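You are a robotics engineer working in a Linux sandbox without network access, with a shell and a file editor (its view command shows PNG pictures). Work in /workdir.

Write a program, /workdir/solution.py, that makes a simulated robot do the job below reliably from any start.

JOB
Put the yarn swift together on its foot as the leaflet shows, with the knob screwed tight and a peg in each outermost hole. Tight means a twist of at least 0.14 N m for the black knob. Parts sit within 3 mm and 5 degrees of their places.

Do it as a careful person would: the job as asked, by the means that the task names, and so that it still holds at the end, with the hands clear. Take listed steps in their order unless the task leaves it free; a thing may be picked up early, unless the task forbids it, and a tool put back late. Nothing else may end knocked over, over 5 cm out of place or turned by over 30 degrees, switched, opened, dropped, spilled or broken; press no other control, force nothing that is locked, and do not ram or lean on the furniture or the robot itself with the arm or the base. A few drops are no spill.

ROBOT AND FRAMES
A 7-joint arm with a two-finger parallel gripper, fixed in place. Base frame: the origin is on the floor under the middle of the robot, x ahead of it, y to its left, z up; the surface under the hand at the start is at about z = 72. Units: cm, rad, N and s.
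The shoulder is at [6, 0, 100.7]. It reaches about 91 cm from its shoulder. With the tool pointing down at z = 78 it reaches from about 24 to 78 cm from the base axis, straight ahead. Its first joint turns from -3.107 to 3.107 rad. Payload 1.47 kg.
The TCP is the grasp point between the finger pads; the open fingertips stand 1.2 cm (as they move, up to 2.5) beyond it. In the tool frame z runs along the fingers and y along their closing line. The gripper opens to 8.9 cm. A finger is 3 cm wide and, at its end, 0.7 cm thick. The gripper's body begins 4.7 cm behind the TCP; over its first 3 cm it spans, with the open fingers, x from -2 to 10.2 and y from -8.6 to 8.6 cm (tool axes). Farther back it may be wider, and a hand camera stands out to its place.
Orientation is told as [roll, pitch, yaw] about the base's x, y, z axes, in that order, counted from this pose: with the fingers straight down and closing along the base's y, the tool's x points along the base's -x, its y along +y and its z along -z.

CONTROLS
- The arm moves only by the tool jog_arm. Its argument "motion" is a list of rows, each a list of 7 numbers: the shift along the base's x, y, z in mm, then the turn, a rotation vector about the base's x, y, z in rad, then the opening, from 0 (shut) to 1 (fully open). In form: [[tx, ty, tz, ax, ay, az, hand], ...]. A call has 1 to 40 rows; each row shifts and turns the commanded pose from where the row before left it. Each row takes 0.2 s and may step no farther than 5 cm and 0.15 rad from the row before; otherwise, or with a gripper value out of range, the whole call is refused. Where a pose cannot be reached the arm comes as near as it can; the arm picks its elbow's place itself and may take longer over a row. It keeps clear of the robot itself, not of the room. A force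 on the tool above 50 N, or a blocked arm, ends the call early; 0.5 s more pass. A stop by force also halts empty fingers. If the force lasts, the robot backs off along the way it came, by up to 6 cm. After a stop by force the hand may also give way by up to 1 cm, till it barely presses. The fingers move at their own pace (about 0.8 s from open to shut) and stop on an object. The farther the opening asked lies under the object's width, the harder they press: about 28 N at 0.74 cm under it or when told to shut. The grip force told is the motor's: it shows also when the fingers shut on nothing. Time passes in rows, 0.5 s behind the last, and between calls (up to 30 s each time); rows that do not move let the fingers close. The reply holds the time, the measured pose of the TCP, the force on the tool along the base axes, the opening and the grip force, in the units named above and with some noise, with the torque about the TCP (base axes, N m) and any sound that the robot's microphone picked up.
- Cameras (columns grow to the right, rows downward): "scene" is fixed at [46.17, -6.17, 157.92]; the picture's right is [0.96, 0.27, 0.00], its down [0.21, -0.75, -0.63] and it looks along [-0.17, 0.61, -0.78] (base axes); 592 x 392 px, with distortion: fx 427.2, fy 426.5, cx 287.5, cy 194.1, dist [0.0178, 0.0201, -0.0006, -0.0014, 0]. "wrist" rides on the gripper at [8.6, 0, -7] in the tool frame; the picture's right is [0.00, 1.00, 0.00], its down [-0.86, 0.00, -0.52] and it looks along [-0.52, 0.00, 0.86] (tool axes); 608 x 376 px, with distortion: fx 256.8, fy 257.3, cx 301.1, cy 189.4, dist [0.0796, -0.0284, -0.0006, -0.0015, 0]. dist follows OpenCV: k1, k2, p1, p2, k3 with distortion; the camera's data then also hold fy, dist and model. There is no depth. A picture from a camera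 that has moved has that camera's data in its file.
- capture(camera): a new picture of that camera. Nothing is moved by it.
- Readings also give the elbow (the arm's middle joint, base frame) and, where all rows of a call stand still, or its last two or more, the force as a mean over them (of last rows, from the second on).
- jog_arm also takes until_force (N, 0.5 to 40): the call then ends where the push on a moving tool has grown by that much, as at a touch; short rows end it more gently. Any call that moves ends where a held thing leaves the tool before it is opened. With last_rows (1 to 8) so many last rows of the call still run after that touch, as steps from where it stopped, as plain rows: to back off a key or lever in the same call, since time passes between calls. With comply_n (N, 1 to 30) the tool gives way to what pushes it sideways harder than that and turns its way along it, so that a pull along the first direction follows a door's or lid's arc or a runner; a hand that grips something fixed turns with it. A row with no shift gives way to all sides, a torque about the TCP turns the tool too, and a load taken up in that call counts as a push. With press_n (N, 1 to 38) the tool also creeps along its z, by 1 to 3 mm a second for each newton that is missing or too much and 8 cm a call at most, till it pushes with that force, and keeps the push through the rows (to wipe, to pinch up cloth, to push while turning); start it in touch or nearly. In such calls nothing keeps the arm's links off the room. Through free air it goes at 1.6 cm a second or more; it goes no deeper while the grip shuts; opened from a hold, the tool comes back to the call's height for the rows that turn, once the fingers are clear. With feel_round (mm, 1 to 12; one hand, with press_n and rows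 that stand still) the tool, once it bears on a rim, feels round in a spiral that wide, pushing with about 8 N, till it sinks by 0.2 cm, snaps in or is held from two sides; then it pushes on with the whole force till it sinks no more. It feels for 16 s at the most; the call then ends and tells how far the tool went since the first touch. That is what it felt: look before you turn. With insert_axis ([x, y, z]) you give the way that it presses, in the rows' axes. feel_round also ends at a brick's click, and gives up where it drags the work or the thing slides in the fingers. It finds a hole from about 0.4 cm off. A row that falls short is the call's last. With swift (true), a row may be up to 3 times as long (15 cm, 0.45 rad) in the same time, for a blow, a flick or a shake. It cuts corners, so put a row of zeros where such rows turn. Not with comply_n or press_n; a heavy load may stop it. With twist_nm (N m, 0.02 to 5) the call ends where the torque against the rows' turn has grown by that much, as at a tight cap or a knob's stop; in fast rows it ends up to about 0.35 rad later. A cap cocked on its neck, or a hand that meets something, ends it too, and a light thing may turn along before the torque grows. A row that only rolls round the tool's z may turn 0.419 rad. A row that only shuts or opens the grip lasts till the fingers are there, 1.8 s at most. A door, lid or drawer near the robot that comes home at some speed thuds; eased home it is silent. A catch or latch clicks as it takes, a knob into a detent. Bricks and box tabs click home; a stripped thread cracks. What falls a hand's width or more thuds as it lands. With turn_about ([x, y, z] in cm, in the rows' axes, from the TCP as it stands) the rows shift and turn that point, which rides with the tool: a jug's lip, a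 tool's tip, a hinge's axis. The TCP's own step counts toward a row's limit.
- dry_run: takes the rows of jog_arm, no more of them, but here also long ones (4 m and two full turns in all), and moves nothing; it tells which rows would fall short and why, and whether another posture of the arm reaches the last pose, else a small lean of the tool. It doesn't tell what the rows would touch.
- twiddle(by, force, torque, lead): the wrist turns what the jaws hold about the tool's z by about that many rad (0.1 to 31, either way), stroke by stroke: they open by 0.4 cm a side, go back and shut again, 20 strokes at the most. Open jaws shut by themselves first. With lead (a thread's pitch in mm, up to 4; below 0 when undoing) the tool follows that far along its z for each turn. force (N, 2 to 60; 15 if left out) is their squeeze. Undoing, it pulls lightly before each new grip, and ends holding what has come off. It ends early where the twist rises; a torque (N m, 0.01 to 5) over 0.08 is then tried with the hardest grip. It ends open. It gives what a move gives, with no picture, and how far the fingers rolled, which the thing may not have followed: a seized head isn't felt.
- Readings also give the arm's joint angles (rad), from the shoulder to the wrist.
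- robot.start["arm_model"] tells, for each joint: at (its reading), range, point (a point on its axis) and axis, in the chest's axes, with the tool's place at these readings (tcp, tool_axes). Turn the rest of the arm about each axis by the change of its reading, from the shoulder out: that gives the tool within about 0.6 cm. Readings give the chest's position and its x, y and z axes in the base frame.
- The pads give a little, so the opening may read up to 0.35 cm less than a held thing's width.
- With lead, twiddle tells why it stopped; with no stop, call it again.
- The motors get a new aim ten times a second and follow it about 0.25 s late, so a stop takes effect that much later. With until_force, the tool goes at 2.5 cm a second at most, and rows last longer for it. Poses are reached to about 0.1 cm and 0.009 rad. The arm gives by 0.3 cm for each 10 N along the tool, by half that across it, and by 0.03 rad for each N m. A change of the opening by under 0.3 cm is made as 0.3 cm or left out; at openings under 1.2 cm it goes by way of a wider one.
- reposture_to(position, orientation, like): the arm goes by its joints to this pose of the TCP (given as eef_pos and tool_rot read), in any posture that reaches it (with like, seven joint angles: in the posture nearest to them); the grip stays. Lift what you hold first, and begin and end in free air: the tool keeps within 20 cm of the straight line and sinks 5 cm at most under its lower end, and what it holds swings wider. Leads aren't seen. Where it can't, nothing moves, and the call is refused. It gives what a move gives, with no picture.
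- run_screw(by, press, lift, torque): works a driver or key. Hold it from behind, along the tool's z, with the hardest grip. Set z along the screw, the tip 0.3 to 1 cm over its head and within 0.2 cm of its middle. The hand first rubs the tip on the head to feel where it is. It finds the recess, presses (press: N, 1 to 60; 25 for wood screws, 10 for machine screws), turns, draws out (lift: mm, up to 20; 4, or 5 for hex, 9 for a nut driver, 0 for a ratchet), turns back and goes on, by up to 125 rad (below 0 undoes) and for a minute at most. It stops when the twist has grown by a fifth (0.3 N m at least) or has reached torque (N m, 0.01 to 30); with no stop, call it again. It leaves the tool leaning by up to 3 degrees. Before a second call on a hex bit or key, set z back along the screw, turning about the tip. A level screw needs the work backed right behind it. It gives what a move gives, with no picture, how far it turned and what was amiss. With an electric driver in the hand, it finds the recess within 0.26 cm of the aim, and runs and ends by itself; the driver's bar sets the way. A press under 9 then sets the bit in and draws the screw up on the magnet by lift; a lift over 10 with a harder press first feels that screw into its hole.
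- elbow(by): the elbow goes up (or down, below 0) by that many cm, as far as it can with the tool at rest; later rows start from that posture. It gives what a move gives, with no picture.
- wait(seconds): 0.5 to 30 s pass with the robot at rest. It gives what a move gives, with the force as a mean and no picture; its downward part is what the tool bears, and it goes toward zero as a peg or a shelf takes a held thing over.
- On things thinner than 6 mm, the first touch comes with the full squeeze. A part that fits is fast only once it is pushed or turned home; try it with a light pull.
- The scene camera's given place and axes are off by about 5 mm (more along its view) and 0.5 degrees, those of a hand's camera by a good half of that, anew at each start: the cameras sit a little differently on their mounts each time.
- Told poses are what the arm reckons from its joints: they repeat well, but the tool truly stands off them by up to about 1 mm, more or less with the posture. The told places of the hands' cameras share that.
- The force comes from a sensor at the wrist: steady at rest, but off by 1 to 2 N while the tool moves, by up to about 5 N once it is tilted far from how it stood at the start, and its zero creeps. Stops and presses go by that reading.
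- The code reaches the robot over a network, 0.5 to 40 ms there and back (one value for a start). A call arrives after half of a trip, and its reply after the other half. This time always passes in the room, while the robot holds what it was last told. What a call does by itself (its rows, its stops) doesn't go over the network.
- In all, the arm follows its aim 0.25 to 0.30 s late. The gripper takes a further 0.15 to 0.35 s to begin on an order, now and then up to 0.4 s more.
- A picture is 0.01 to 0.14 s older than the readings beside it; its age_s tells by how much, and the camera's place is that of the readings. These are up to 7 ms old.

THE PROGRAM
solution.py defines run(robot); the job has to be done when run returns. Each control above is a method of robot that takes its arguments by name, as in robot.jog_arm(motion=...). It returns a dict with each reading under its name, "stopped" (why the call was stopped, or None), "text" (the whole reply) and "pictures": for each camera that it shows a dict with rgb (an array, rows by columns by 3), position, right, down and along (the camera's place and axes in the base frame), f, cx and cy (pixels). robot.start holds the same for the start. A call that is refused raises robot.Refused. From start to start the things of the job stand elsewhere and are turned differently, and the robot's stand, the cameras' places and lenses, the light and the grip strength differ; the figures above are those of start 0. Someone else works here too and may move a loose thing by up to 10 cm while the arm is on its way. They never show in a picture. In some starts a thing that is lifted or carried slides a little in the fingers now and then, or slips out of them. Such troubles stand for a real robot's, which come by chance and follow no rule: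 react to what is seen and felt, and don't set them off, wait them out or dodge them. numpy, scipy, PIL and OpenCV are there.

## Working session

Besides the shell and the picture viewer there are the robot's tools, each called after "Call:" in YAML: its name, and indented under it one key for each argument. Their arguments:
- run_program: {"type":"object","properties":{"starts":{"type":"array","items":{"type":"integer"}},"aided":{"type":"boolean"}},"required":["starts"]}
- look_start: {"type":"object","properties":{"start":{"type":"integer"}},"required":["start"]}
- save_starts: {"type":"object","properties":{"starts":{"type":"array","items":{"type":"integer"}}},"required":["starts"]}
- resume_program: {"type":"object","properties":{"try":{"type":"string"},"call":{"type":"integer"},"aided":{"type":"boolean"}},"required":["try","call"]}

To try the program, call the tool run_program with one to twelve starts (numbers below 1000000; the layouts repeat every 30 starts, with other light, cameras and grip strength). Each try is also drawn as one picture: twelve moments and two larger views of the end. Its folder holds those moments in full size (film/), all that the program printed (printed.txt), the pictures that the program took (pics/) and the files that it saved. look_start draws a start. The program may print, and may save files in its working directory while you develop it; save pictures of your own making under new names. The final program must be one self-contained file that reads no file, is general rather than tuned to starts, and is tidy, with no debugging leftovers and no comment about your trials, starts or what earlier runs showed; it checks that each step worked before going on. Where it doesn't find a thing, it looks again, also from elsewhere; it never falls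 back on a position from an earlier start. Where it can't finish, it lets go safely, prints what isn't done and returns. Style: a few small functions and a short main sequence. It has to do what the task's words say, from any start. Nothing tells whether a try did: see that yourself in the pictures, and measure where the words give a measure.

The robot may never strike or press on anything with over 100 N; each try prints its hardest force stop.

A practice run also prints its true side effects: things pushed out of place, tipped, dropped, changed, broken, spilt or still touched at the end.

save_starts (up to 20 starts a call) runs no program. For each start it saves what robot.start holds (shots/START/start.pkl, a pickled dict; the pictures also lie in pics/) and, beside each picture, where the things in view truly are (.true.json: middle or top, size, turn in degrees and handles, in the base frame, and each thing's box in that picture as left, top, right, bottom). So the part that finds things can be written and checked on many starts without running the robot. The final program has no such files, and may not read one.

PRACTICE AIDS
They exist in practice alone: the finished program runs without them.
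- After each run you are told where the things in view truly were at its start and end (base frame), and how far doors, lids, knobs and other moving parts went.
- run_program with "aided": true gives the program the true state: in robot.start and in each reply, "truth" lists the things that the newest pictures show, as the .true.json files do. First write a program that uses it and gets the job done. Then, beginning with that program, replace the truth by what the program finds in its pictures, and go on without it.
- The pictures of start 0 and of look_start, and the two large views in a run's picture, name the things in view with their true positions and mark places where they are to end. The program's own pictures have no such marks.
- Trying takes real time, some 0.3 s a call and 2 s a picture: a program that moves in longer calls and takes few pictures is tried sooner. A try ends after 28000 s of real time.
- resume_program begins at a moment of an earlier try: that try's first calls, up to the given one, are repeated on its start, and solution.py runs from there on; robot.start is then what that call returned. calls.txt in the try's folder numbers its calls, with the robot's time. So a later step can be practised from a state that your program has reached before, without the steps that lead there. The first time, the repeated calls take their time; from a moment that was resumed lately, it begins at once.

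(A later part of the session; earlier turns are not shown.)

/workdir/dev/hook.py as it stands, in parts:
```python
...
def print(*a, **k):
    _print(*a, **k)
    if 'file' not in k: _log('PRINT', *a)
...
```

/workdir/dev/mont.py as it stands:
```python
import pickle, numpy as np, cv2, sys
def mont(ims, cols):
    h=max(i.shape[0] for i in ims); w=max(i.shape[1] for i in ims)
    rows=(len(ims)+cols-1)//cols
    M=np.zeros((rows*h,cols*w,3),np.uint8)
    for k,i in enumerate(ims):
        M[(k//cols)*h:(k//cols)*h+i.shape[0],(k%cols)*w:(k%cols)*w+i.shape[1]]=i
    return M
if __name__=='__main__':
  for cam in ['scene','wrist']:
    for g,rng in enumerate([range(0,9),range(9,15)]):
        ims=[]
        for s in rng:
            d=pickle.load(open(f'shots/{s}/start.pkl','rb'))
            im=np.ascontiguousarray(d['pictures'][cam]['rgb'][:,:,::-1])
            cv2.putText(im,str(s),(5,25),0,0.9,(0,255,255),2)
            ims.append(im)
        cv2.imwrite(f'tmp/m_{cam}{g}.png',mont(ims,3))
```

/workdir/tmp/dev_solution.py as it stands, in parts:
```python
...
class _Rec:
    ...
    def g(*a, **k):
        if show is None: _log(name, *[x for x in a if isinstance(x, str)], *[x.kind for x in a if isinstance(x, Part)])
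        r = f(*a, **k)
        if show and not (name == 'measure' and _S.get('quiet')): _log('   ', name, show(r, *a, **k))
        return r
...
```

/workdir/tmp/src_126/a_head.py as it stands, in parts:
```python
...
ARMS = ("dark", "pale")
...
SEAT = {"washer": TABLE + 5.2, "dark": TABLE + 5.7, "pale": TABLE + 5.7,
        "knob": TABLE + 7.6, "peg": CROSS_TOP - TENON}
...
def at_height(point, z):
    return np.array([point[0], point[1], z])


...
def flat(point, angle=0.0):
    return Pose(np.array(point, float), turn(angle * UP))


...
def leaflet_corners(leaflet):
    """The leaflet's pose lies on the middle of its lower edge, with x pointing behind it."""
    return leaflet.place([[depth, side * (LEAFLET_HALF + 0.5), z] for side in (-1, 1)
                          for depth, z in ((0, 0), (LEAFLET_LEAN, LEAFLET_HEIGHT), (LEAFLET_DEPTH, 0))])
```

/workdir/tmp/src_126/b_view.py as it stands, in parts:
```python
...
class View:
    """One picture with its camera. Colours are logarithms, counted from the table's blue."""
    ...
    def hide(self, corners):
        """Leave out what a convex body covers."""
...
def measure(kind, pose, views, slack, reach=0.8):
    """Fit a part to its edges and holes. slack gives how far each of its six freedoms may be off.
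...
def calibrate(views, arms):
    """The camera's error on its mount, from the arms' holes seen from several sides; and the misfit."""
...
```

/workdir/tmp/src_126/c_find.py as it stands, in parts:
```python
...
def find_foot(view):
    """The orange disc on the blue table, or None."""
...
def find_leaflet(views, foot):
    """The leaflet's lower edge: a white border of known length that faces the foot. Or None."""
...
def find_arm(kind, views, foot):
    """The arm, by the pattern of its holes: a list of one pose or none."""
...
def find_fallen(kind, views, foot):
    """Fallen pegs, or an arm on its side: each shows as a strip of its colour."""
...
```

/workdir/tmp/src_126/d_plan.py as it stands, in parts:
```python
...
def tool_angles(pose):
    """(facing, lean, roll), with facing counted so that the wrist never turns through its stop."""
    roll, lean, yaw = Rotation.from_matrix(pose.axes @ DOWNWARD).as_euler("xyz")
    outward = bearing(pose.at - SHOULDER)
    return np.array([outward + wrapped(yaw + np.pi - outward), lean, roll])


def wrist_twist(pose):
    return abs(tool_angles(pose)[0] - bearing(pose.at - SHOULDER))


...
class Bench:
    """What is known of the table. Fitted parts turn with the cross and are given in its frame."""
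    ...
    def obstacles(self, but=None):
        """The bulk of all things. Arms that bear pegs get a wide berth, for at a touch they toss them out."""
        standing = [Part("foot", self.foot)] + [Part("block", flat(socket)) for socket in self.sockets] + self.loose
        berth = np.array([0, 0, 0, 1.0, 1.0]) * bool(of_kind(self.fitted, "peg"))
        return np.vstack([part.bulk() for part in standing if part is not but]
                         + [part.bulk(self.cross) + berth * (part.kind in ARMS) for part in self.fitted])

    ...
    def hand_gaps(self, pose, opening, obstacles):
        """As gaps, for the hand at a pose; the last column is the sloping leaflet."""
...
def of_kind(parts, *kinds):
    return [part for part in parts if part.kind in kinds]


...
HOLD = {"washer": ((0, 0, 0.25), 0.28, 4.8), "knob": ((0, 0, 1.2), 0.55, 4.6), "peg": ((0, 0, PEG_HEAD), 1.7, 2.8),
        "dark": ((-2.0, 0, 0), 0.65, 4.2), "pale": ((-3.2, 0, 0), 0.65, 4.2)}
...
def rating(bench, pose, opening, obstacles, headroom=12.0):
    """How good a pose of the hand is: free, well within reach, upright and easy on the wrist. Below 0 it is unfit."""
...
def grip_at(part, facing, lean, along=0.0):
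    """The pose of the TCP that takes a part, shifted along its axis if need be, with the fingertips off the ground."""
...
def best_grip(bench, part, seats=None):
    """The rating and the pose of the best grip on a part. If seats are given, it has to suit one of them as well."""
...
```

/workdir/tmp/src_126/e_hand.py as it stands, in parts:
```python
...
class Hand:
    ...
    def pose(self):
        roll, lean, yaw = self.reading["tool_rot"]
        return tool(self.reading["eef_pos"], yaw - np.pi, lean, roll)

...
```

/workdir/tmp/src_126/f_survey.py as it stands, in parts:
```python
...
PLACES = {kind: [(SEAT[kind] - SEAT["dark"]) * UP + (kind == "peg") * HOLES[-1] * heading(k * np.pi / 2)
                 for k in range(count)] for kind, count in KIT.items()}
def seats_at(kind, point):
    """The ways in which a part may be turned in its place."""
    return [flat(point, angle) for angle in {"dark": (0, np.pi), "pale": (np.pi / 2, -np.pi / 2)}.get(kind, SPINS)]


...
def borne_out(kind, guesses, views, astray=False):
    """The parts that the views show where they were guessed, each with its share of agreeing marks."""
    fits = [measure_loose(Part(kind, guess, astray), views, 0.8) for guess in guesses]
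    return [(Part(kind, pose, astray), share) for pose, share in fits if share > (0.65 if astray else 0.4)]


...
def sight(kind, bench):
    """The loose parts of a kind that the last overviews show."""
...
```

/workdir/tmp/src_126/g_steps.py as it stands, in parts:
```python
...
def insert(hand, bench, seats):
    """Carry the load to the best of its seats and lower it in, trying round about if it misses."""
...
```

```bash
cd /workdir; cat src/g_steps.py; sed -n 1,90p src/a_head.py; ls -d runs/126* tries/126* 2>/dev/null; ls; ls dev
```

```text
# ------------------------------------------------------------------ taking and fitting parts

IN_HAND = {"washer": [0.3, 0.3, 0.3, 0, 0, 0], "knob": [0.3, 0.3, 0.1, 0, 0, 0], "peg": [0.1, 0.05, 0.2, 0.05, 0.05, 0],
           **dict.fromkeys(ARMS, [0.5, 0.05, 0.4, 0, 0.07, 0.005])}
PEG_AS_GRIPPED = [0.08, 0.06, 0.02, 0.03, 0.03, 0]
# Heights above its seat: where a part meets its mate, and under which it has passed every edge.
ENTRY = {"washer": 3.5, "dark": 3.0, "pale": 2.1, "knob": 1.1, "peg": TENON}
CLEAR = {"washer": 0.8, "dark": 0.6, "pale": 0.5}
PEG_STAGES = (0.55, 0.9, 1.44)  # depths; the last leaves the peg a hair above its seat, neither dropped nor pressed
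MOST_SAG = 0.2
# Offsets to try, with x toward the camera. An arm's place in the fingers is least sure along its length.
RINGS = np.array([radius * heading(a) for radius, count in ((0.0, 2), (0.08, 2), (0.16, 6), (0.32, 12))
                  for a in np.linspace(0, 2 * np.pi, count, endpoint=False)])
SEARCH = {"washer": RINGS, "knob": RINGS[:3], "peg": RINGS, **dict.fromkeys(ARMS, RINGS * (-2, 1, 1))}


def approach(hand, bench, part, seats=None):
    """Measure a loose part from both sides and check it from just above. Returns the grip and that last picture."""
    grip = best_grip(bench, part, seats)[1]
    if grip is None:
        raise Trouble(f"no room to take the {part.kind}")
    views = [look_from(hand, bench, grip.raised(10).nudged([0, side, 0, 0, 0, 0])) for side in (-7, 7)]
    part.pose, share = measure_loose(part, views, 0.6)
    grip = best_grip(bench, part, seats)[1]
    if share < 0.4 or grip is None:
        raise Trouble(f"the {part.kind} is not where it was")
    hand.opening = HOLD[part.kind][2]
    travel(hand, bench, grip.raised(LAST_LOOK))
    view = hand.look()
    if measure(part.kind, part.pose, [view], 0.1 * np.array(ON_TABLE[part.kind]), 0.3)[1] < 0.35:
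        raise Trouble(f"the {part.kind} has moved")
    return grip, view


def pick(hand, bench, part, seats=None):
    """Take a loose part and lift it off. Beside a fallen peg, the fingertips may come down on the board."""
    grip = approach(hand, bench, part, seats)[0]
    if hand.lower(grip, force=5.0, step=0.3) and not (part.astray and hand.pose.at[2] < grip.at[2] + 0.3):
        raise Trouble(f"the fingers met something at the {part.kind}")
    hand.open_to(0.0)
    if abs(hand.width - WIDTH[part.kind]) > 0.35:
        hand.open_to(HOLD[part.kind][2])
        raise Trouble(f"the fingers missed the {part.kind}")
    bench.loose.remove(part)
    hand.load = in_fingers(hand.pose, part)
    hand.as_gripped, hand.taken_from = hand.load.pose, hand.held
    hand.move(hand.pose.raised(3.0), step=1.0)


def upper_side(view, arm):
    """Where the face that belongs on top points, of an arm on its side. The dark arm's notch is in that face."""
    upper_edge = np.array([[[x, ARM_WIDTH / 2, z] for x in np.arange(-3.0, 3.1, 0.4)] for z in (0.45, 1.35)])
    colours = view.read(view.rgb, view.project(arm.pose.place(upper_edge)))
    wood = np.median(colours[:, [0, 1, 2, -3, -2, -1]], axis=1, keepdims=True)
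    cut = np.linalg.norm(colours[:, 6:10] - wood, axis=2).mean(1)
    return arm.pose.axes[:, 2] * (1 if (cut[1] > cut[0]) == (arm.kind == "dark") else -1)


def tip_over(hand, bench, arm):
    """Lay flat an arm that has fallen on its side: roll it over its lower edge, so far that it topples."""
    away = -upper_side(approach(hand, bench, arm)[1], arm)
    edge = flat(at_height(arm.pose.place(ARM_HEIGHT / 2 * UP) + ARM_HEIGHT / 2 * away, TABLE), bearing(away))
    grips = [tool([-ARM_HEIGHT / 2, along, 1.6 + fingertip(ARM_HEIGHT)], side * np.pi / 2)
             for along in (-5, 5, -10, 10, -14, 14) for side in (-1, 1)]
    ways = [[edge.nudged([0, 0, 0.2 * roll, 0, roll, 0]) @ grip for roll in np.linspace(0, 0.8, 5)] for grip in grips]
    way = best_way(bench, hand.opening, bench.obstacles(but=arm), ways)
    travel(hand, bench, way[0].raised(3.0))
    if hand.lower(way[0]):
        raise Trouble(f"the fingers met something at the {arm.kind}")
    hand.open_to(0.0)
    if abs(hand.width - ARM_HEIGHT) < 0.35:
        hand.follow(way, 0.3, until_force=8.0)
    hand.open_to(hand.width + 0.9)
    hand.move(hand.pose.nudged([0, 0, -3.0, 0, 0, 0]), step=0.3)


def sight_load(hand, view):
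    """Measure how the part sits in the fingers, where it may have slid."""
    kind = hand.load.kind
    fits = [measure(kind, guess, [view], IN_HAND[kind], 0.7) for guess in (hand.pose @ hand.as_gripped, hand.held)]
    pose, share = max(fits, key=lambda fit: round(fit[1], 1))
    if share > 0.3:
        hand.load.pose = hand.pose.inverse() @ pose


def held_peg(hand, view):
    """Where the peg in the fingers is: as it was gripped, as it was last seen, or else slid far up."""
    gripped, views = hand.pose @ hand.as_gripped, [view.whole()]
    fits = [measure("peg", gripped, views, IN_HAND["peg"], 0.7)]
    if fits[0][1] < 0.8:
        fits.append(measure("peg", hand.held, views, IN_HAND["peg"], 0.4))
        for x, up in product((-1, 0, 1), range(1, 6)):
            pose, share = measure("peg", gripped.nudged([x, 0, up, 0, 0, 0]), views, IN_HAND["peg"], 0.7)
            fits.append((pose, share - 0.15))
    return max(fits, key=lambda fit: fit[1])[0]


def sight_seat(hand, bench, seat):
    """Hold the load over its seat and measure both in one picture. Returns the seat's place in the room."""
    travel(hand, bench, (bench.cross @ seat @ hand.load.pose.inverse()).raised(HOVER[hand.load.kind]))
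    view = hand.look()
    sight_load(hand, view)
    sight_cross(bench, [view])
    return bench.cross @ seat


def check_peg(hand, view):
    """A peg that has slid in the fingers cannot be aimed, for the camera does not tell how low it hangs."""
    seen = hand.pose.inverse() @ held_peg(hand, view)
    if np.linalg.norm(seen.at - hand.as_gripped.at) > 0.28:
        hand.load.pose = seen
        raise Trouble("the peg has slid in the fingers")


def look_down_hole(hand, bench, seat):
    """A picture from where the held peg hangs over its seat, but does not cover the hole."""
    hover = (seat @ hand.load.pose.inverse()).raised(HOVER["peg"])
    travel(hand, bench, Pose(hover.at - 1.2 * heading(tool_angles(hover)[0]), hover.axes))
    return hand.look()


def centred_on_hole(view, *guesses):
    """The seat under a hole that the view shows near one of the guesses; failing that, the last guess."""
    for seat in guesses:
        hole = centre_hole(view, seat.at + TENON * UP, np.eye(3))
        if apart(hole, seat.at) < 0.5:
            return Pose(hole - TENON * UP, seat.axes)
    return guesses[-1]


def sight_hole(hand, bench, seat):
    """As sight_seat, for a peg. Its arm is measured alone, as the two have play. A shade outward helps the peg in."""
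    view = look_down_hole(hand, bench, bench.cross @ seat)
    check_peg(hand, view)
    pose, share = measure("peg", hand.pose @ hand.as_gripped, [view.whole()], PEG_AS_GRIPPED, 0.4)
    if share > 0.3:
        seen = hand.pose.inverse() @ pose
        hand.load.pose = Pose(seen.at + (hand.as_gripped.at - seen.at) * [0.5, 0, 0.5], seen.axes)
    to_arm = flat(0 * UP, bearing(seat.at))
    arm, share = measure("pale", bench.cross @ to_arm, [view], [0.1, 0.1, 0, 0, 0, 0.2])
    if share > 0.4:
        bench.cross = arm @ to_arm.inverse()
    hole = centred_on_hole(view, bench.cross @ seat)
    return Pose(hole.at + 0.02 * heading(bearing(hole.at - bench.cross.at)), hole.axes)


def let_go(hand):
    """Slacken the grip first, so that the load settles between the pads and does not bounce."""
    opening = HOLD[hand.load.kind][2]
    hand.open_to(hand.width - 0.1)
    hand.open_to(opening)


def sink(hand, goal):
    """Lower the load until it is at goal or gets no farther. Returns how high above goal it stays."""
    height = hand.held.at[2] - goal.at[2]
    for _ in range(4):
        before, touched = height, hand.lower(hand.pose.raised(-height), force=3.0)
        height = hand.held.at[2] - goal.at[2]
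        if not touched or not 0.15 < height < before - 0.15:
            break
    return height


def slip_on(hand, goal):
    """Slide the washer or an arm down the spindle, which has a step in it."""
    kind = hand.load.kind
    for _ in range(3):
        height = sink(hand, goal)
        if not CLEAR[kind] < height < ENTRY[kind] - 0.5:
            return height < CLEAR[kind]
        hand.feel_round(1.5)
    return False


def set_on_thread(hand, goal):
    """Lower the knob over the spindle's tip. Caught on top of that, it stays 4 mm higher."""
    highest = KNOB_ON_THREAD + 0.2 - goal.at[2]
    if sink(hand, goal) > highest:
        hand.feel_round(3.0)
    return sink(hand, goal) < highest and hand.is_held()


def guide_in(hand, goal, hub):
    """Lower a peg in stages, watching its arm. That yields to the least push, and tosses pegs if it springs back."""
    arm, level = flat(hub, bearing(goal.at - hub)), hand.look_past_peg()
    check_peg(hand, level)
    for depth in PEG_STAGES:
        hand.lower(hand.pose.raised(CROSS_TOP - depth - hand.held.at[2]), force=2.5, step=0.08)
        sag = sag_between(level, hand.look_past_peg(), arm)
        if sag > MOST_SAG and depth < PEG_STAGES[-1]:
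            return False
    if sag > MOST_SAG:
        hand.move(hand.pose.raised(sag), step=0.05)
    return True


def insert(hand, bench, seats):
    """Carry the load to the best of its seats and lower it in, trying round about if it misses."""
    kind, seat = hand.load.kind, best_seat(bench, hand.load, seats)[1]
    for offset in SEARCH[kind]:
        goal = (sight_hole if kind == "peg" else sight_seat)(hand, bench, seat)
        goal.at += flat(0 * UP, tool_angles(hand.pose)[0]).place(offset)
        hand.bring(goal.raised(ENTRY[kind] + 0.4))
        lower_in = {"knob": set_on_thread, "peg": partial(guide_in, hub=bench.cross.at)}.get(kind, slip_on)
        if lower_in(hand, goal):
            let_go(hand)
            return
        hand.move(hand.pose.raised(goal.at[2] + ENTRY[kind] + 0.6 - hand.held.at[2]), step=0.1)
    raise Trouble(f"the {kind} does not find its seat")


def tighten(hand, bench):
    """Screw the knob down from straight above until the twist rises."""
    knob = Part("knob", flat(at_height(bench.cross.at, KNOB_ON_THREAD)))
    grip = grip_at(knob, tool_angles(hand.pose)[0], 0.0)
    hand.move(grip, step=0.5)
    hand.move(grip)
    for _ in range(5):
        hand.order("twiddle", by=15.0, force=15.0, torque=TIGHT, lead=1.25)
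        hand.opening = HOLD["knob"][2]
        if hand.width < WIDTH["knob"] - 0.7:
            raise Trouble("the knob is not on the spindle")
        if "torque asked" in (hand.reading["stopped"] or ""):
            return
    raise Stuck("the knob does not come tight")


def next_hole(bench):
    """An empty outermost hole: opposite a lone peg, so that the cross stays level, and the one by the block last."""
    holes = PLACES["peg"]
    last = np.argmin(apart(bench.cross.place(holes), np.mean(bench.sockets, axis=0)))
    filled = [is_filled(bench, hole) for hole in holes]
    empty = [k for k in (last + np.array([1, 3, 2, 0])) % 4 if not filled[k]]
    return holes[max(empty, key=lambda k: filled[(k + 2) % 4])]


def fit(hand, bench, kind):
    """Take a part of a kind and set it in; or else make one ready to be taken."""
    loose = sorted(of_kind(bench.loose, kind),
                   key=lambda part: (part.pose.is_fallen, -best_grip(bench, part)[0] * (10 if part.astray else 1)))
    first, ready = loose[0], [part for part in loose if not part.astray]
    hemmed_in = [peg for peg in loose if ready and is_hemmed_in(bench, peg)]
    if hemmed_in:
        return rake_out(hand, bench, hemmed_in[0], ready[0])
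    awkward = kind == "knob" or kind == "peg" and (first.pose.is_fallen or best_grip(bench, first)[0] < 0)
    if awkward and uncover(hand, bench, first):
        return
    if first.astray:
        return (stand_up if kind == "peg" else tip_over)(hand, bench, first)
    seats = seats_at(kind, next_hole(bench) if kind == "peg" else PLACES[kind][0])
    pick(hand, bench, max(ready, key=lambda part: best_grip(bench, part, seats)[0]), seats)
    insert(hand, bench, seats)
    if kind == "knob":
        tighten(hand, bench)


def cross_merit(bench, angle, wanted):
    """How well a cross at this angle keeps clear of pegs and loose arms and lets the hand get at a wanted part."""
    both = [Part(kind, seats_at(kind, 0 * UP)[0]) for kind in ARMS]
    trial = replace(bench, cross=flat(bench.cross.at, angle), fitted=both + of_kind(bench.fitted, "knob", "peg"),
                    loose=of_kind(bench.loose, "peg", "knob"))
    arms = np.vstack([arm.bulk(trial.cross) for arm in both])
    to_pegs = min([gaps(arms, peg.bulk())[0].min() for peg in upright(bench.loose)], default=9.0)
    dark = both[0].bulk(trial.cross)
    to_pale = min([gaps(dark, pale.bulk())[0].min() for pale in of_kind(bench.loose, "pale")], default=9.0)
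    farther = apart(trial.cross.place(hole_points("cross")), SHOULDER).max() - apart(bench.foot.at, SHOULDER)
    to_wanted = min(best_grip(trial, wanted)[0] / 0.7, gaps(arms, wanted.bulk())[0].min() / 2) if wanted else 1.0
    return min(to_pegs / 3, to_pale / 1.5, to_wanted, 1.0) + 0.01 * to_pegs - 0.02 * (farther - 12)


def best_cross(bench, knob):
    return max((cross_merit(bench, angle, knob), angle) for angle in np.radians(np.arange(0, 180, 7.5)))


def swing_cross(hand, bench, angle):
    """Turn the cross, which spins freely, with an arm between the open fingers; best with one that bears no peg."""
    hand.opening = HOLD["pale"][2]
    hub = bench.cross.raised(0.5 + fingertip(hand.opening)).at

    def arc(hole, radius, flip):
        play = np.sign(angle - bench.cross.angle) * (hand.opening - ARM_WIDTH) / 2 / radius
        angles = bearing(hole) + np.linspace(bench.cross.angle, angle + play, 8)
        return [tool(hub + radius * heading(a), a + flip) for a in angles]

    bare = [arc(hole, HOLES[-2], flip) for hole in PLACES["peg"] for flip in (0, np.pi) if not is_filled(bench, hole)]
    near_hub = [arc(hole, HOLES[-3], np.pi) for hole in PLACES["peg"]]
    way = best_way(bench, hand.opening, replace(bench, fitted=[]).obstacles(), bare, near_hub)
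    travel(hand, bench, way[0].raised(3.0))
    if hand.lower(way[0]) or hand.follow(way, 0.3, until_force=5.0):
        raise Trouble("the cross does not turn")
    bench.cross = flat(bench.cross.at, angle)


def uncover(hand, bench, part):
    """Swing the cross if it keeps the hand from a part, but past no standing peg. Returns whether it was swung."""
    now = bench.cross.angle
    angles, least = [now], min(cross_merit(bench, now, None), 0.4)
    if cross_merit(bench, now, part) < 0.5:
        for side in (-1, 1):
            swing = now + side * np.radians(range(10, 91, 5))
            angles += takewhile(lambda a: cross_merit(bench, a, None) > least, swing)
    best = max(angles, key=lambda a: cross_merit(bench, a, part) - 0.1 * abs(a - now) - 0.2 * (a != now))
    if best != now:
        swing_cross(hand, bench, best)
    return best != now


def free_spot(bench, size, distances):
    """The middle of a patch of bare table of this radius, at one of the distances from the foot, between the arms."""
    spots = [at_height(bench.cross.place(distance * heading(angle)), TABLE) for distance in distances
             for angle in np.radians([a + b for a in (45, 135, 225, 315) for b in (-12, 0, 12)])]
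    disc = np.array([size * share * heading(angle) for share in (0.33, 0.67, 1.0) for angle in SPINS[::3]])

    def merit(spot):
        table, seen = np.sum([view.sample(["table"], spot + disc) for view in bench.views], axis=0)
        room = gaps(Part("knob", flat(spot)).bulk(), bench.obstacles())[0].min()
        to_leaflet = -bench.leaflet.local(spot)[0] - size
        bare = table.sum() / max(seen.sum(), 1)
        return 10 * bare + 0.3 * min(room, to_leaflet - 1.5, size + 0.5) - 0.02 * apart(spot, SHOULDER)

    return max(spots, key=merit)


def felt_tip(hand, z):
    """The peg's pose in the fingers, from the camera's line of sight and the height z at which its tip bears."""
    sight = hand.held.at - hand.pose.place(CAMERA)
    return hand.pose.inverse() @ Pose(hand.held.at + sight * (z - hand.held.at[2]) / sight[2], hand.held.axes)


def put_in_block(hand, bench, spot):
    """Stand the peg in the block's hole at or near a spot. A miss tells how low it hangs, which mends the aim."""
    known = [Pose(hole, spot.axes) for hole in bench.sockets if apart(hole, spot.at) < 1.5]
    for _ in range(3):
        view = look_down_hole(hand, bench, spot)
        hand.load.pose = hand.pose.inverse() @ held_peg(hand, view)
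        hole = centred_on_hole(view, spot, *known)
        hand.bring(hole.raised(TENON + 1.2))
        if sink(hand, hole) > TENON / 2:
            hand.load.pose = felt_tip(hand, hole.at[2] + TENON)
            hand.move(hand.pose.raised(1.0), step=0.3)
            hand.bring(hole.raised(TENON + 0.5))
        if sink(hand, hole) > 0.5:
            hand.feel_round(3.0)
        if hand.held.at[2] < hole.at[2] + 0.5:
            return


def put_down(hand, bench, spot):
    """Set the load down at a pose."""
    if hand.load.kind == "peg" and not spot.is_fallen:
        put_in_block(hand, bench, spot)
    else:
        travel(hand, bench, (spot @ hand.load.pose.inverse()).raised(3.0))
        sink(hand, spot)
    let_go(hand)


def stand_up(hand, bench, peg):
    """Put a stray peg back into the block. If the grip is unfit for that, lay it where there is more room."""
    pick(hand, bench, peg)
    grip, spot = hand.load.pose.inverse(), free_spot(bench, 8.0, range(22, 29, 2))
    as_it_lay = flat(peg.pose.place(PEG_LENGTH / 2 * UP) - PEG_RADIUS * UP).inverse() @ hand.taken_from
    stood = [Part("peg", flat(socket, spin)) for socket in bench.sockets for spin in SPINS]
    laid = [Part("peg", flat(spot, spin) @ as_it_lay) for spin in SPINS if as_it_lay.is_fallen]
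    standing = [[peg.pose @ grip, peg.pose.raised(HOVER["peg"]) @ grip] for peg in stood if not bench.covers(peg)]
    lying = [[peg.pose @ grip, grip_at(peg, *slant)] for peg in laid if not bench.covers(peg) for slant in slants(peg)]
    put_down(hand, bench, best_way(bench, HOLD["peg"][2], bench.obstacles(), standing, lying)[0] @ hand.load.pose)


def is_hemmed_in(bench, peg):
    """Whether a peg lies so near the foot that the hand has no room for it, however the cross stands."""
    return peg.pose.is_fallen and max(apart(peg.pose.place([0 * UP, PEG_LENGTH * UP]), bench.foot.at)) < 15.0


def rake_out(hand, bench, peg, rake):
    """Roll a fallen peg away from the foot with the tip of another."""
    away = np.cross(UP, peg.pose.axes[:, 2])
    away *= np.sign(away @ (peg.pose.at - bench.foot.at))
    behind = [Part("peg", flat(at_height(peg.pose.place(along * UP) - 1.5 * away, TABLE + 0.3)))
              for along in (5.0, 0.6, PEG_HEAD)]
    start = max(behind, key=lambda tip: min(apart(tip.pose.at, bench.foot.at), 6.9)
                + 0.01 * cross_merit(bench, bench.cross.angle, tip))
    if uncover(hand, bench, start):
        return
    pick(hand, bench, rake)
    stroke, grip = 15.0 - (start.pose.at - bench.foot.at) @ away, hand.load.pose.inverse()
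    ways = [[flat(start.pose.at + length * away, spin) @ grip for length in (0, stroke, stroke - 2)] for spin in SPINS]
    way = best_way(bench, HOLD["peg"][2], replace(bench, fitted=of_kind(bench.fitted, "knob", "peg")).obstacles(), ways)
    travel(hand, bench, way[0].raised(8.0))
    if not hand.lower(way[0], force=2.5):
        hand.follow(way, 0.3, until_force=3.0)


def move_aside(hand, bench, part):
    pick(hand, bench, part)
    put_down(hand, bench, Pose(free_spot(bench, 4.5, range(11, 20, 2)), hand.held.axes))


def free_hand(hand, bench):
    """Put back what the hand still holds, or else lower it until it bears on something; then draw the hand up."""
    with suppress(Trouble):
        if hand.load:
            put_down(hand, bench, hand.taken_from)
    with suppress(Trouble):
        if hand.load:
            sink(hand, flat(at_height(hand.held.at, TABLE)))
            let_go(hand)
    hand.follow([hand.pose.raised(4.0)], step=1.0)


def attempt(step, hand, bench, what):
    """Run a step, and leave the hand empty and clear whatever comes of it."""
    try:
        step(hand, bench, what)
    except Trouble as trouble:
        print(f"{trouble}; looking again")
    finally:
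        free_hand(hand, bench)


def lay_out_cross(hand, bench):
    """Choose how the cross is to stand; move the knob aside if it would be in the way."""
    best_merit, best_angle = best_cross(bench, None)
    for _ in range(3):
        knob = of_kind(bench.loose, "knob")[0]
        merit, angle = best_cross(bench, knob)
        if merit > min(0.8, best_merit - 0.1):
            break
        bench.cross = flat(bench.cross.at, best_angle)
        attempt(move_aside, hand, bench, knob)
        survey(hand, bench)
    bench.cross = flat(bench.cross.at, angle)


def fit_all(hand, bench, kind):
    """Fit the parts of a kind until the pictures show them seated."""
    for _ in range(5 * KIT[kind] + 6):
        attempt(fit, hand, bench, kind)
        survey(hand, bench, kind)
        if len(of_kind(bench.fitted, kind)) == KIT[kind]:
            return
    raise Stuck(f"the {kind} does not go into its place")


def run(robot):
    hand, to_fit = Hand(robot), list(KIT)
    try:
        bench = get_bearings(hand)
        survey(hand, bench)
        for kind in KIT:
            if kind == "dark":
                lay_out_cross(hand, bench)
            fit_all(hand, bench, kind)
            to_fit.remove(kind)
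        print("The swift is put together.")
    except (Stuck, Trouble) as cause:
        print(f"Not done: {', '.join(to_fit)} ({cause})")
"""Put the yarn swift together: washer, dark arm, pale arm, knob, then four pegs.

The wrist camera is calibrated on the holes of the swift's arms. Every part is
found in its pictures, measured again in the fingers, set in place and checked.
Lengths are in cm, angles in rad.
"""
from contextlib import suppress
from copy import copy
from dataclasses import dataclass, field, replace
from functools import cache, cached_property, partial
from itertools import permutations, product, takewhile
from operator import itemgetter

import cv2
import numpy as np
from scipy.ndimage import gaussian_filter1d, maximum_filter
from scipy.optimize import least_squares, minimize
from scipy.spatial.transform import Rotation

UP = np.array([0.0, 0.0, 1.0])
TABLE = 72.0

# The kit. Heights of seats are those of a part's underside.
ARM_HALF, ARM_WIDTH, ARM_HEIGHT, NOTCH = 18.5, 2.6, 1.8, 0.9
KIT = {"washer": 1, "dark": 1, "pale": 1, "knob": 1, "peg": 4}
ARMS = ("dark", "pale")
HOLES = np.array([-16.2, -12.7, -9.2, 0.0, 9.2, 12.7, 16.2])
PEG_LENGTH, PEG_RADIUS, TENON, PEG_HEAD = 10.0, 0.88, 1.5, 9.3
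CROSS_TOP = TABLE + 7.5
SEAT = {"washer": TABLE + 5.2, "dark": TABLE + 5.7, "pale": TABLE + 5.7,
        "knob": TABLE + 7.6, "peg": CROSS_TOP - TENON}
KNOB_ON_THREAD = TABLE + 8.33
TIGHT = 0.25  # N m, well over the 0.14 asked for
BOARD = 0.4  # thickness of the board that bears the pegs' block
PEG_IN_BLOCK = TABLE + 0.5
WIDTH = {"washer": 3.4, "dark": ARM_WIDTH, "pale": ARM_WIDTH, "knob": 3.1, "peg": 1.7}
HOVER = {"washer": 5.0, "dark": 4.2, "pale": 4.2, "knob": 2.6, "peg": 4.0}  # above the seat, for the last look
LEAFLET_HALF, LEAFLET_HEIGHT, LEAFLET_LEAN, LEAFLET_DEPTH = 21.0, 26.5, 15.3, 19.3

# The robot.
SHOULDER = np.array([6.0, 0.0, 100.7])
FULL_OPENING = 8.88
LONGEST_STRETCH = 63.3
LOOKOUT = TABLE + 34.0  # height of the TCP for looking over the table
CAMERA = (8.6, 0.0, -7.0)  # in the tool frame
BODY_CORNER = (10.2, 0.0, -4.7)  # of the gripper, on the camera's side
LAST_LOOK = 4.5  # height above a grip from which the part is checked
DOWNWARD = np.diag([-1.0, 1.0, -1.0])
FINGER = [(0.7, 0.0, 1.9), (1.2, 1.9, 4.2), (2.0, 4.2, 5.6), (4.2, 5.6, 7.2)]  # thickness, from, to behind the tip


class Trouble(Exception):
    """A step did not go as planned, and may be tried again."""


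class Stuck(Exception):
    """The job cannot be finished."""


# ------------------------------------------------------------------ geometry

def heading(angle):
    return np.array([np.cos(angle), np.sin(angle), 0.0])


def bearing(vector):
    return np.arctan2(vector[1], vector[0])


def wrapped(angle, period=2 * np.pi):
    return (angle + period / 2) % period - period / 2


def turn(vector):
    return Rotation.from_rotvec(vector).as_matrix()


def at_height(point, z):
    return np.array([point[0], point[1], z])


def apart(a, b):
    """Distance as seen from above."""
    return np.linalg.norm(a[..., :2] - b[..., :2], axis=-1)


@dataclass
class Pose:
    """A place and its axes. Parts have their origin in the middle of the underside."""
    at: np.ndarray
runs/126_start25
runs/126_start26
runs/126_start27
runs/126_start28
runs/126_start29
runs/126_start457
runs/126_start461
runs/126_start483
runs/126_start500
runs/126_start524
__pycache__
data
dev
pics
runs
shots
solution.py
src
start0
tmp
aim.py
armpick.py
ba.py
base.py
build.sh
cal2.py
cam.py
col.py
cons.py
ed.py
ed2.py
exp.py
foot.py
foot2.py
grid.py
holes.py
holes2.py
hook.py
inhand.py
knobs.py
l.sh
land.py
lay.py
leaf.py
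lib.py
miss.py
missov.py
mkhold.py
mksurveys.py
mont.py
ov.py
p.sh
pegov.py
pegs.py
prof.py
q.sh
sagstat.py
seated.py
show.py
slid.py
slides.py
sum.sh
surveys.py
swing.py
t1.py
t2.py
t3.py
t4.py
t5.py
t6.py
tr.py
v.py
v2.py
```

```bash
cd /workdir; ls runs/126_start25 runs/126_start29; grep -n -i "stopped\|until" runs/126_start25/calls.txt | head -24 | cut -c1-330; sed -n 1,12p runs/126_start25/calls.txt | cut -c1-250; cat dev/lib.py | head -50; ls runs/126_start29/pics | head -30
```

```text
runs/126_start25:
calls.txt
film
film.png
pics
printed.txt
solution.py

runs/126_start29:
calls.txt
film
film.png
pics
printed.txt
solution.py
1 3.2 s reposture_to
2 7.0 s jog_arm
3 7.0 s capture
4 10.8 s jog_arm
5 10.8 s capture
6 14.6 s jog_arm
7 14.6 s capture
8 21.1 s jog_arm
9 21.2 s capture
10 25.7 s jog_arm
11 25.8 s capture
12 30.3 s jog_arm
import glob, pickle, time, sys
exec(''.join(open(f).read() for f in sorted(glob.glob('/workdir/src/*.py'))))
sys.path.insert(0,'/workdir/dev')
from mont import mont
np.set_printoptions(suppress=True,linewidth=220,precision=2)
def tool_of(l): return Pose(np.array(l['eef_pos']),Rotation.from_euler('xyz',l['tool_rot']).as_matrix()@np.diag([-1.,1,-1]))
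def mkview(r,l,mount=np.zeros(6),leaf=None):
    v=View(r['pictures']['wrist'],mount)
    for b in finger_boxes(l['gripper_width']): v.hide(tool_of(l).place(list(product(*b))))
    if leaf is not None: v.hide(leaflet_corners(leaf))
    return v
def rundir(a): return sorted(glob.glob(f'/workdir/runs/{a}*'))[-1] if not a.startswith('runs') else a
def pics(run):
    P=pickle.load(open(rundir(run)+'/pics.pkl','rb'))
    for p in P: p['pic']['rgb']=cv2.imdecode(p['pic']['rgb'],1)
    return P
def pv(p,leaf=None): return mkview({'pictures':{'wrist':p['pic']}},p['reading'],p['mount'],leaf)
def held(p): return tool_of(p['reading'])@Pose(*p['load'][1:])
def bgr(p,name='',draw=None):
    im=np.ascontiguousarray(p['pic']['rgb'][:,:,::-1])
    if draw: draw(im)
    im=np.ascontiguousarray(im[::-1,::-1]); cv2.putText(im,str(name),(5,366),0,0.6,(0,255,255),1); return im

000_scene.json
000_scene.png
000_wrist.json
000_wrist.png
004_wrist.json
004_wrist.png
006_wrist.json
006_wrist.png
009_wrist.json
009_wrist.png
012_wrist.json
012_wrist.png
014_wrist.json
014_wrist.png
017_wrist.json
017_wrist.png
020_wrist.json
020_wrist.png
023_wrist.json
023_wrist.png
025_wrist.json
025_wrist.png
028_wrist.json
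028_wrist.png
030_wrist.json
030_wrist.png
033_wrist.json
033_wrist.png
039_wrist.json
039_wrist.png
```

```bash
cd /workdir; cat > tmp/off.py <<'E'
import sys,json,glob; sys.path.insert(0,'/workdir/dev')
from lib import *
from PIL import Image
def load(f):
    j=json.load(open(f)); 
    for k in ('position','right','down','along'): j[k]=np.array(j[k])
    j['rgb']=np.array(Image.open(f[:-4]+'png').convert('RGB')); return j
for run,foot in (('126_start29',(30.7,40.7)),('126_start25',None)):
    fs=sorted(glob.glob(f'/workdir/runs/{run}/pics/*_wrist.json'))
    ft=find_foot(View(load(f'/workdir/runs/{run}/pics/000_scene.json')))
    views=[View(load(f)) for f in fs[1:4]]
    ft=measure("foot", find_foot(views[1]) or ft, views, [1, 1, 0, 0, 0, 0], 1.2)[0]
    leaf=find_leaflet(views,ft)
    for v in views: v.hide(leaflet_corners(leaf))
    b=Bench(ft,flat(at_height(ft.at,SEAT['dark'])),leaf,views=views)
    b.loose=[p for k in ('dark','pale','knob','peg') for p in sight(k,b)]
    b.sockets=[p.pose.at for p in of_kind(b.loose,'peg')]
    print(run,'foot',ft.at,'leaf',leaf.at,np.degrees(leaf.angle))
    for p in b.loose: print(' ',p.kind,p.pose.at,np.degrees(p.pose.angle))
    d=of_kind(b.loose,'dark')[0]; ob=b.obstacles(but=d)
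    for off in (-2,-3.5,-5,-6.5):
        HOLD['dark']=((off,0,0),0.65,4.2)
        for f in d.pose.angle+np.array([0,np.pi]):
            gs=[grip_at(d,f,l) for l in np.arange(0,0.65,0.1)]
            print(off,round(np.degrees(f)),np.array([rating(b,g,4.2,ob) for g in gs]),'room',np.array([np.maximum(*b.hand_gaps(g,4.2,ob)).min() for g in gs]),'tw',round(wrist_twist(gs[0]),2))
    HOLD['dark']=((-2,0,0),0.65,4.2)
    for a in np.radians(np.arange(0,180,30)):
        b.cross=flat(b.cross.at,a); s,g=best_grip(b,d,seats_at('dark',PLACES['dark'][0])); print('best',round(np.degrees(a)),round(s,2),None if g is None else (g.at,tool_angles(g)))
E
timeout 100 python tmp/off.py; grep -n "jog_arm" runs/126_start25/calls.txt | sed -n 28,60p | tr '\n' ';'
```

```text
126_start29 foot [31.01 40.55 72.  ] leaf [42.93 51.52 72.  ] 43.332182913493014
  dark [22.53 44.23 73.3 ] 85.97056837151025
  pale [18.24 64.39 72.  ] -133.05119810868538
  knob [43.66 25.81 72.4 ] 0.0
  peg [49.27 28.81 72.5 ] 0.0
  peg [49.77 34.13 72.5 ] 0.0
  peg [46.98 31.62 72.5 ] 0.0
  peg [52.3  31.24 72.5 ] 0.0
-2 86 [-0.71 -0.77 -0.8  -0.82 -0.75 -0.67 -0.59] room [-0.73 -0.85 -0.96 -1.06 -1.06 -1.05 -1.05] tw 0.32
-2 266 [-9. -9. -9. -9. -9. -9. -9.] room [ 0.   -0.01 -0.01  0.    0.01  0.05  0.25] tw 2.85
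-3.5 86 [-0.71 -0.77 -0.8  -0.82 -0.74 -0.67 -0.59] room [-0.73 -0.85 -0.96 -1.06 -1.06 -1.05 -1.05] tw 0.33
-3.5 266 [-9. -9. -9. -9. -9. -9. -9.] room [0.98 0.97 0.97 0.98 1.   1.02 1.05] tw 2.86
-5 86 [-0.71 -0.7  -0.67 -0.64 -0.53 -0.43 -0.35] room [-0.73 -0.77 -0.8  -0.83 -0.76 -0.68 -0.61] tw 0.34
-5 266 [-9. -9. -9. -9. -9. -9. -9.] room [1.92 2.08 2.1  2.11 2.13 2.16 2.19] tw 2.86
-6.5 86 [-0.71 -0.56 -0.42 -0.38 -0.33 -0.2  -0.1 ] room [-0.73 -0.62 -0.5  -0.5  -0.47 -0.32 -0.18] tw 0.35
-6.5 266 [-9. -9. -9. -9. -9. -9. -9.] room [2.14 2.5  2.84 3.34 3.36 3.39 3.42] tw 2.87
best 0 -9.0 None
best 30 -9.0 None
best 60 -9.0 None
best 90 -9.0 None
best 120 -9.0 None
best 150 -9.0 None
126_start25 foot [48.15 43.88 72.  ] leaf [62.55 51.63 72.  ] 43.15408924665824
  dark [37.57 65.8  73.3 ] 45.057081945997965
  pale [31.79 65.3  72.  ] 46.212022880264826
  knob [53.4  17.17 72.4 ] 0.0
  peg [64.51 40.25 72.5 ] 0.0
  peg [62.15 37.39 72.5 ] 0.0
  peg [65.   34.93 72.5 ] 0.0
  peg [67.39 37.77 72.5 ] 0.0
-2 45 [-0.56  0.42  0.39  0.36  0.33  0.26  0.18] room [0.47 0.47 0.47 0.47 0.46 0.41 0.32] tw 0.33
-2 225 [-9. -9. -9. -9. -9. -9. -9.] room [ 0.57  0.56  0.56  0.51  0.46 -1.71 -2.06] tw 2.82
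-3.5 45 [0.44 0.41 0.37 0.34 0.31 0.26 0.18] room [0.45 0.45 0.45 0.44 0.44 0.41 0.32] tw 0.34
-3.5 225 [-9. -9. -9. -9. -9. -9. -9.] room [ 0.59  0.59  0.59  0.51 -0.66 -2.06 -2.25] tw 2.83
-5 45 [0.42 0.38 0.35 0.32 0.29 0.26 0.18] room [0.43 0.42 0.42 0.41 0.42 0.41 0.32] tw 0.35
-5 225 [-9. -9. -9. -9. -9. -9. -9.] room [ 0.64  0.63  0.62  0.34 -2.07 -2.26 -2.23] tw 2.84
-6.5 45 [0.38 0.35 0.32 0.29 0.26 0.23 0.18] room [0.39 0.39 0.39 0.38 0.37 0.37 0.32] tw 0.36
-6.5 225 [-9. -9. -9. -9. -9. -9. -9.] room [ 0.64  0.64  0.64 -2.08 -2.24 -2.21 -2.18] tw 2.84
best 0 0.28 (array([36.67, 63.62, 75.13]), array([0.79, 0.1 , 0.  ]))
best 30 0.29 (array([36.67, 63.62, 75.13]), array([0.79, 0.1 , 0.  ]))
best 60 0.29 (array([36.67, 63.62, 75.13]), array([0.79, 0.1 , 0.  ]))
best 90 0.28 (array([36.67, 63.62, 75.13]), array([0.79, 0.1 , 0.  ]))
best 120 0.27 (array([36.67, 63.62, 75.13]), array([0.79, 0.1 , 0.  ]))
best 150 0.26 (array([36.67, 63.62, 75.13]), array([0.79, 0.1 , 0.  ]))
42:42 92.7 s jog_arm;43:43 94.7 s jog_arm;44:44 97.0 s jog_arm;45:45 100.4 s jog_arm;47:47 104.1 s jog_arm;49:49 107.9 s jog_arm;51:51 121.8 s jog_arm;53:53 124.4 s jog_arm;55:55 127.6 s jog_arm;57:57 131.4 s jog_arm;58:58 133.4 s jog_arm;59:59 135.9 s jog_arm;60:60 139.5 s jog_arm;62:62 143.3 s jog_arm;64:64 147.1 s jog_arm;66:66 157.9 s jog_arm;68:68 160.6 s jog_arm;70:70 163.8 s jog_arm;72:72 167.6 s jog_arm;73:73 169.5 s jog_arm;74:74 172.1 s jog_arm;75:75 175.6 s jog_arm;77:77 179.4 s jog_arm;79:79 183.2 s jog_arm;81:81 194.1 s jog_arm;83:83 196.7 s jog_arm;85:85 199.9 s jog_arm;87:87 203.9 s jog_arm;88:88 205.9 s jog_arm;89:89 208.4 s jog_arm;90:90 212.0 s jog_arm;92:92 215.8 s jog_arm;94:94 219.6 s jog_arm;
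```

```bash
cd /workdir; cat > tmp/off2.py <<'E'
import sys,json,glob; sys.path.insert(0,'/workdir/dev')
from lib import *
from PIL import Image
def load(f):
    j=json.load(open(f)); 
    for k in ('position','right','down','along'): j[k]=np.array(j[k])
    j['rgb']=np.array(Image.open(f[:-4]+'png').convert('RGB')); return j
for run in ('126_start29','126_start25'):
    fs=sorted(glob.glob(f'/workdir/runs/{run}/pics/*_wrist.json'))
    ft=find_foot(View(load(f'/workdir/runs/{run}/pics/000_scene.json')))
    views=[View(load(f)) for f in fs[1:7]]
    ft=measure("foot", find_foot(views[1]) or ft, views[:3], [1, 1, 0, 0, 0, 0], 1.2)[0]
    leaf=find_leaflet(views[:3],ft)
    for v in views[:3]: v.hide(leaflet_corners(leaf))
    arms={k:p for k in ARMS for p in find_arm(k,views[:3],ft)}
    mount,mis=calibrate(views,arms); print(run,mount,mis)
    ft=measure("foot", ft, views, [1, 1, 0, 0, 0, 0], 1.0)[0]
    for f in fs[7:34]:
        j=load(f); print(f[-14:-11],j['position'],j['along'],end=' | ')
    print()
    views=[View(load(f),mount) for f in fs[7:10]]
    for v in views: v.hide(leaflet_corners(leaf))
    for k in ARMS:
        for p,s in borne_out(k, find_fallen(k, views, ft), views, astray=True)+borne_out(k, find_arm(k, views, ft), views): print(k,p.astray,p.pose.at,round(np.degrees(p.pose.angle)),round(s,2))
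E
timeout 100 python tmp/off2.py; cat runs/126_start25/printed.txt; sed -n 55,62p runs/126_start25/calls.txt
```

```text
126_start29 [-0.24  0.    0.34  0.    0.    0.  ] 0.178198695158585
020 [  8.29  58.7  112.95] [ 0.36 -0.37 -0.86] | 023 [ 35.88  49.51 113.87] [-0.3  -0.28 -0.91] | 025 [ 46.97  19.17 113.05] [-0.36  0.38 -0.85] | 028 [39.75 32.94 92.61] [-0.39 -0.33 -0.86] | 030 [48.84 22.34 92.49] [-0.4  -0.34 -0.85] | 033 [44.4  27.46 87.12] [-0.39 -0.33 -0.86] | 039 [35.19 48.22 91.56] [-0.26 -0.45 -0.85] | 058 [  8.27  58.66 113.03] [ 0.36 -0.38 -0.86] | 060 [ 35.93  49.57 113.94] [-0.3  -0.29 -0.91] | 063 [ 47.04  19.42 112.98] [-0.36  0.37 -0.86] | 069 [  8.17  58.76 113.02] [ 0.35 -0.38 -0.85] | 071 [ 35.77  49.61 114.03] [-0.29 -0.28 -0.91] | 074 [ 47.    19.38 113.01] [-0.35  0.38 -0.86] | 080 [  8.11  58.69 112.95] [ 0.36 -0.38 -0.85] | 082 [ 35.74  49.57 114.04] [-0.29 -0.28 -0.91] | 084 [ 47.05  19.39 112.98] [-0.35  0.38 -0.86] | 089 [  8.14  58.61 113.08] [ 0.36 -0.38 -0.86] | 092 [ 35.85  49.52 113.95] [-0.3  -0.28 -0.91] | 094 [ 47.09  19.44 113.07] [-0.36  0.37 -0.86] | 099 [  8.09  58.66 112.99] [ 0.36 -0.38 -0.85] | 102 [ 35.82  49.36 114.  ] [-0.3  -0.28 -0.91] | 104 [ 47.17  19.31 112.93] [-0.36  0.38 -0.85] | 109 [  8.26  58.58 113.04] [ 0.35 -0.38 -0.86] | 112 [ 35.86  49.57 114.01] [-0.3  -0.28 -0.91] | 114 [ 46.93  19.35 113.02] [-0.35  0.37 -0.86] | 119 [  8.37  58.6  113.01] [ 0.36 -0.38 -0.85] | 121 [ 35.73  49.51 114.04] [-0.3  -0.28 -0.91] | 
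dark True [22.37 44.08 73.3 ] 86 0.71
dark False [23.33 44.24 72.  ] 86 0.87
pale False [18.25 64.16 72.  ] -133 0.97
126_start25 [ 0.01 -0.18 -0.18  0.   -0.   -0.  ] 0.15528122764135333
020 [ 25.82  62.36 112.96] [ 0.35 -0.38 -0.86] | 023 [ 53.33  53.06 113.98] [-0.3  -0.28 -0.91] | 025 [ 64.18  22.75 112.97] [-0.35  0.38 -0.86] | 028 [55.55 37.35 92.57] [-0.33 -0.4  -0.86] | 030 [66.39 28.26 92.53] [-0.33 -0.4  -0.85] | 033 [61.12 32.76 87.14] [-0.33 -0.4  -0.86] | 039 [53.77 50.73 91.59] [-0.33 -0.39 -0.86] | 060 [ 26.25  62.96 112.89] [ 0.34 -0.39 -0.85] | 062 [ 53.52  52.94 114.06] [-0.31 -0.27 -0.91] | 065 [ 63.72  22.29 112.96] [-0.34  0.39 -0.86] | 068 [36.63 73.37 92.68] [-0.3 -0.3 -0.9] | 070 [46.59 64.12 92.64] [-0.31 -0.31 -0.9 ] | 072 [41.66 69.03 87.13] [-0.3  -0.3  -0.91] | 079 [ 26.21  62.94 112.97] [ 0.34 -0.39 -0.86] | 081 [ 53.61  52.87 113.93] [-0.31 -0.28 -0.91] | 084 [ 63.71  22.41 113.02] [-0.34  0.38 -0.86] | 087 [36.7  73.28 92.64] [-0.31 -0.3  -0.9 ] | 089 [46.59 64.12 92.68] [-0.3 -0.3 -0.9] | 091 [41.61 69.02 87.21] [-0.3 -0.3 -0.9] | 097 [ 26.19  62.93 112.97] [ 0.34 -0.39 -0.86] | 100 [ 53.44  52.91 114.03] [-0.3  -0.27 -0.91] | 102 [ 63.73  22.27 112.95] [-0.35  0.39 -0.85] | 105 [36.65 73.68 92.71] [-0.3  -0.31 -0.9 ] | 107 [46.65 64.14 92.66] [-0.31 -0.3  -0.9 ] | 109 [41.71 68.99 87.19] [-0.3 -0.3 -0.9] | 115 [ 25.79  62.35 112.99] [ 0.35 -0.38 -0.86] | 117 [ 53.32  53.05 113.98] [-0.3  -0.28 -0.91] | 
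dark False [37.67 65.02 72.  ] 45 0.81
pale False [31.55 65.51 72.  ] 46 0.94
the fingers met something at the dark; looking again
the fingers met something at the dark; looking again
the fingers met something at the dark; looking again
the fingers met something at the dark; looking again
the fingers met something at the dark; looking again
the fingers met something at the dark; looking again
the peg has slid in the fingers; looking again
the peg has slid in the fingers; looking again
The swift is put together.
55 127.6 s jog_arm
56 127.6 s capture
57 131.4 s jog_arm
58 133.4 s jog_arm
59 135.9 s jog_arm
60 139.5 s jog_arm
61 139.5 s capture
62 143.3 s jog_arm
```

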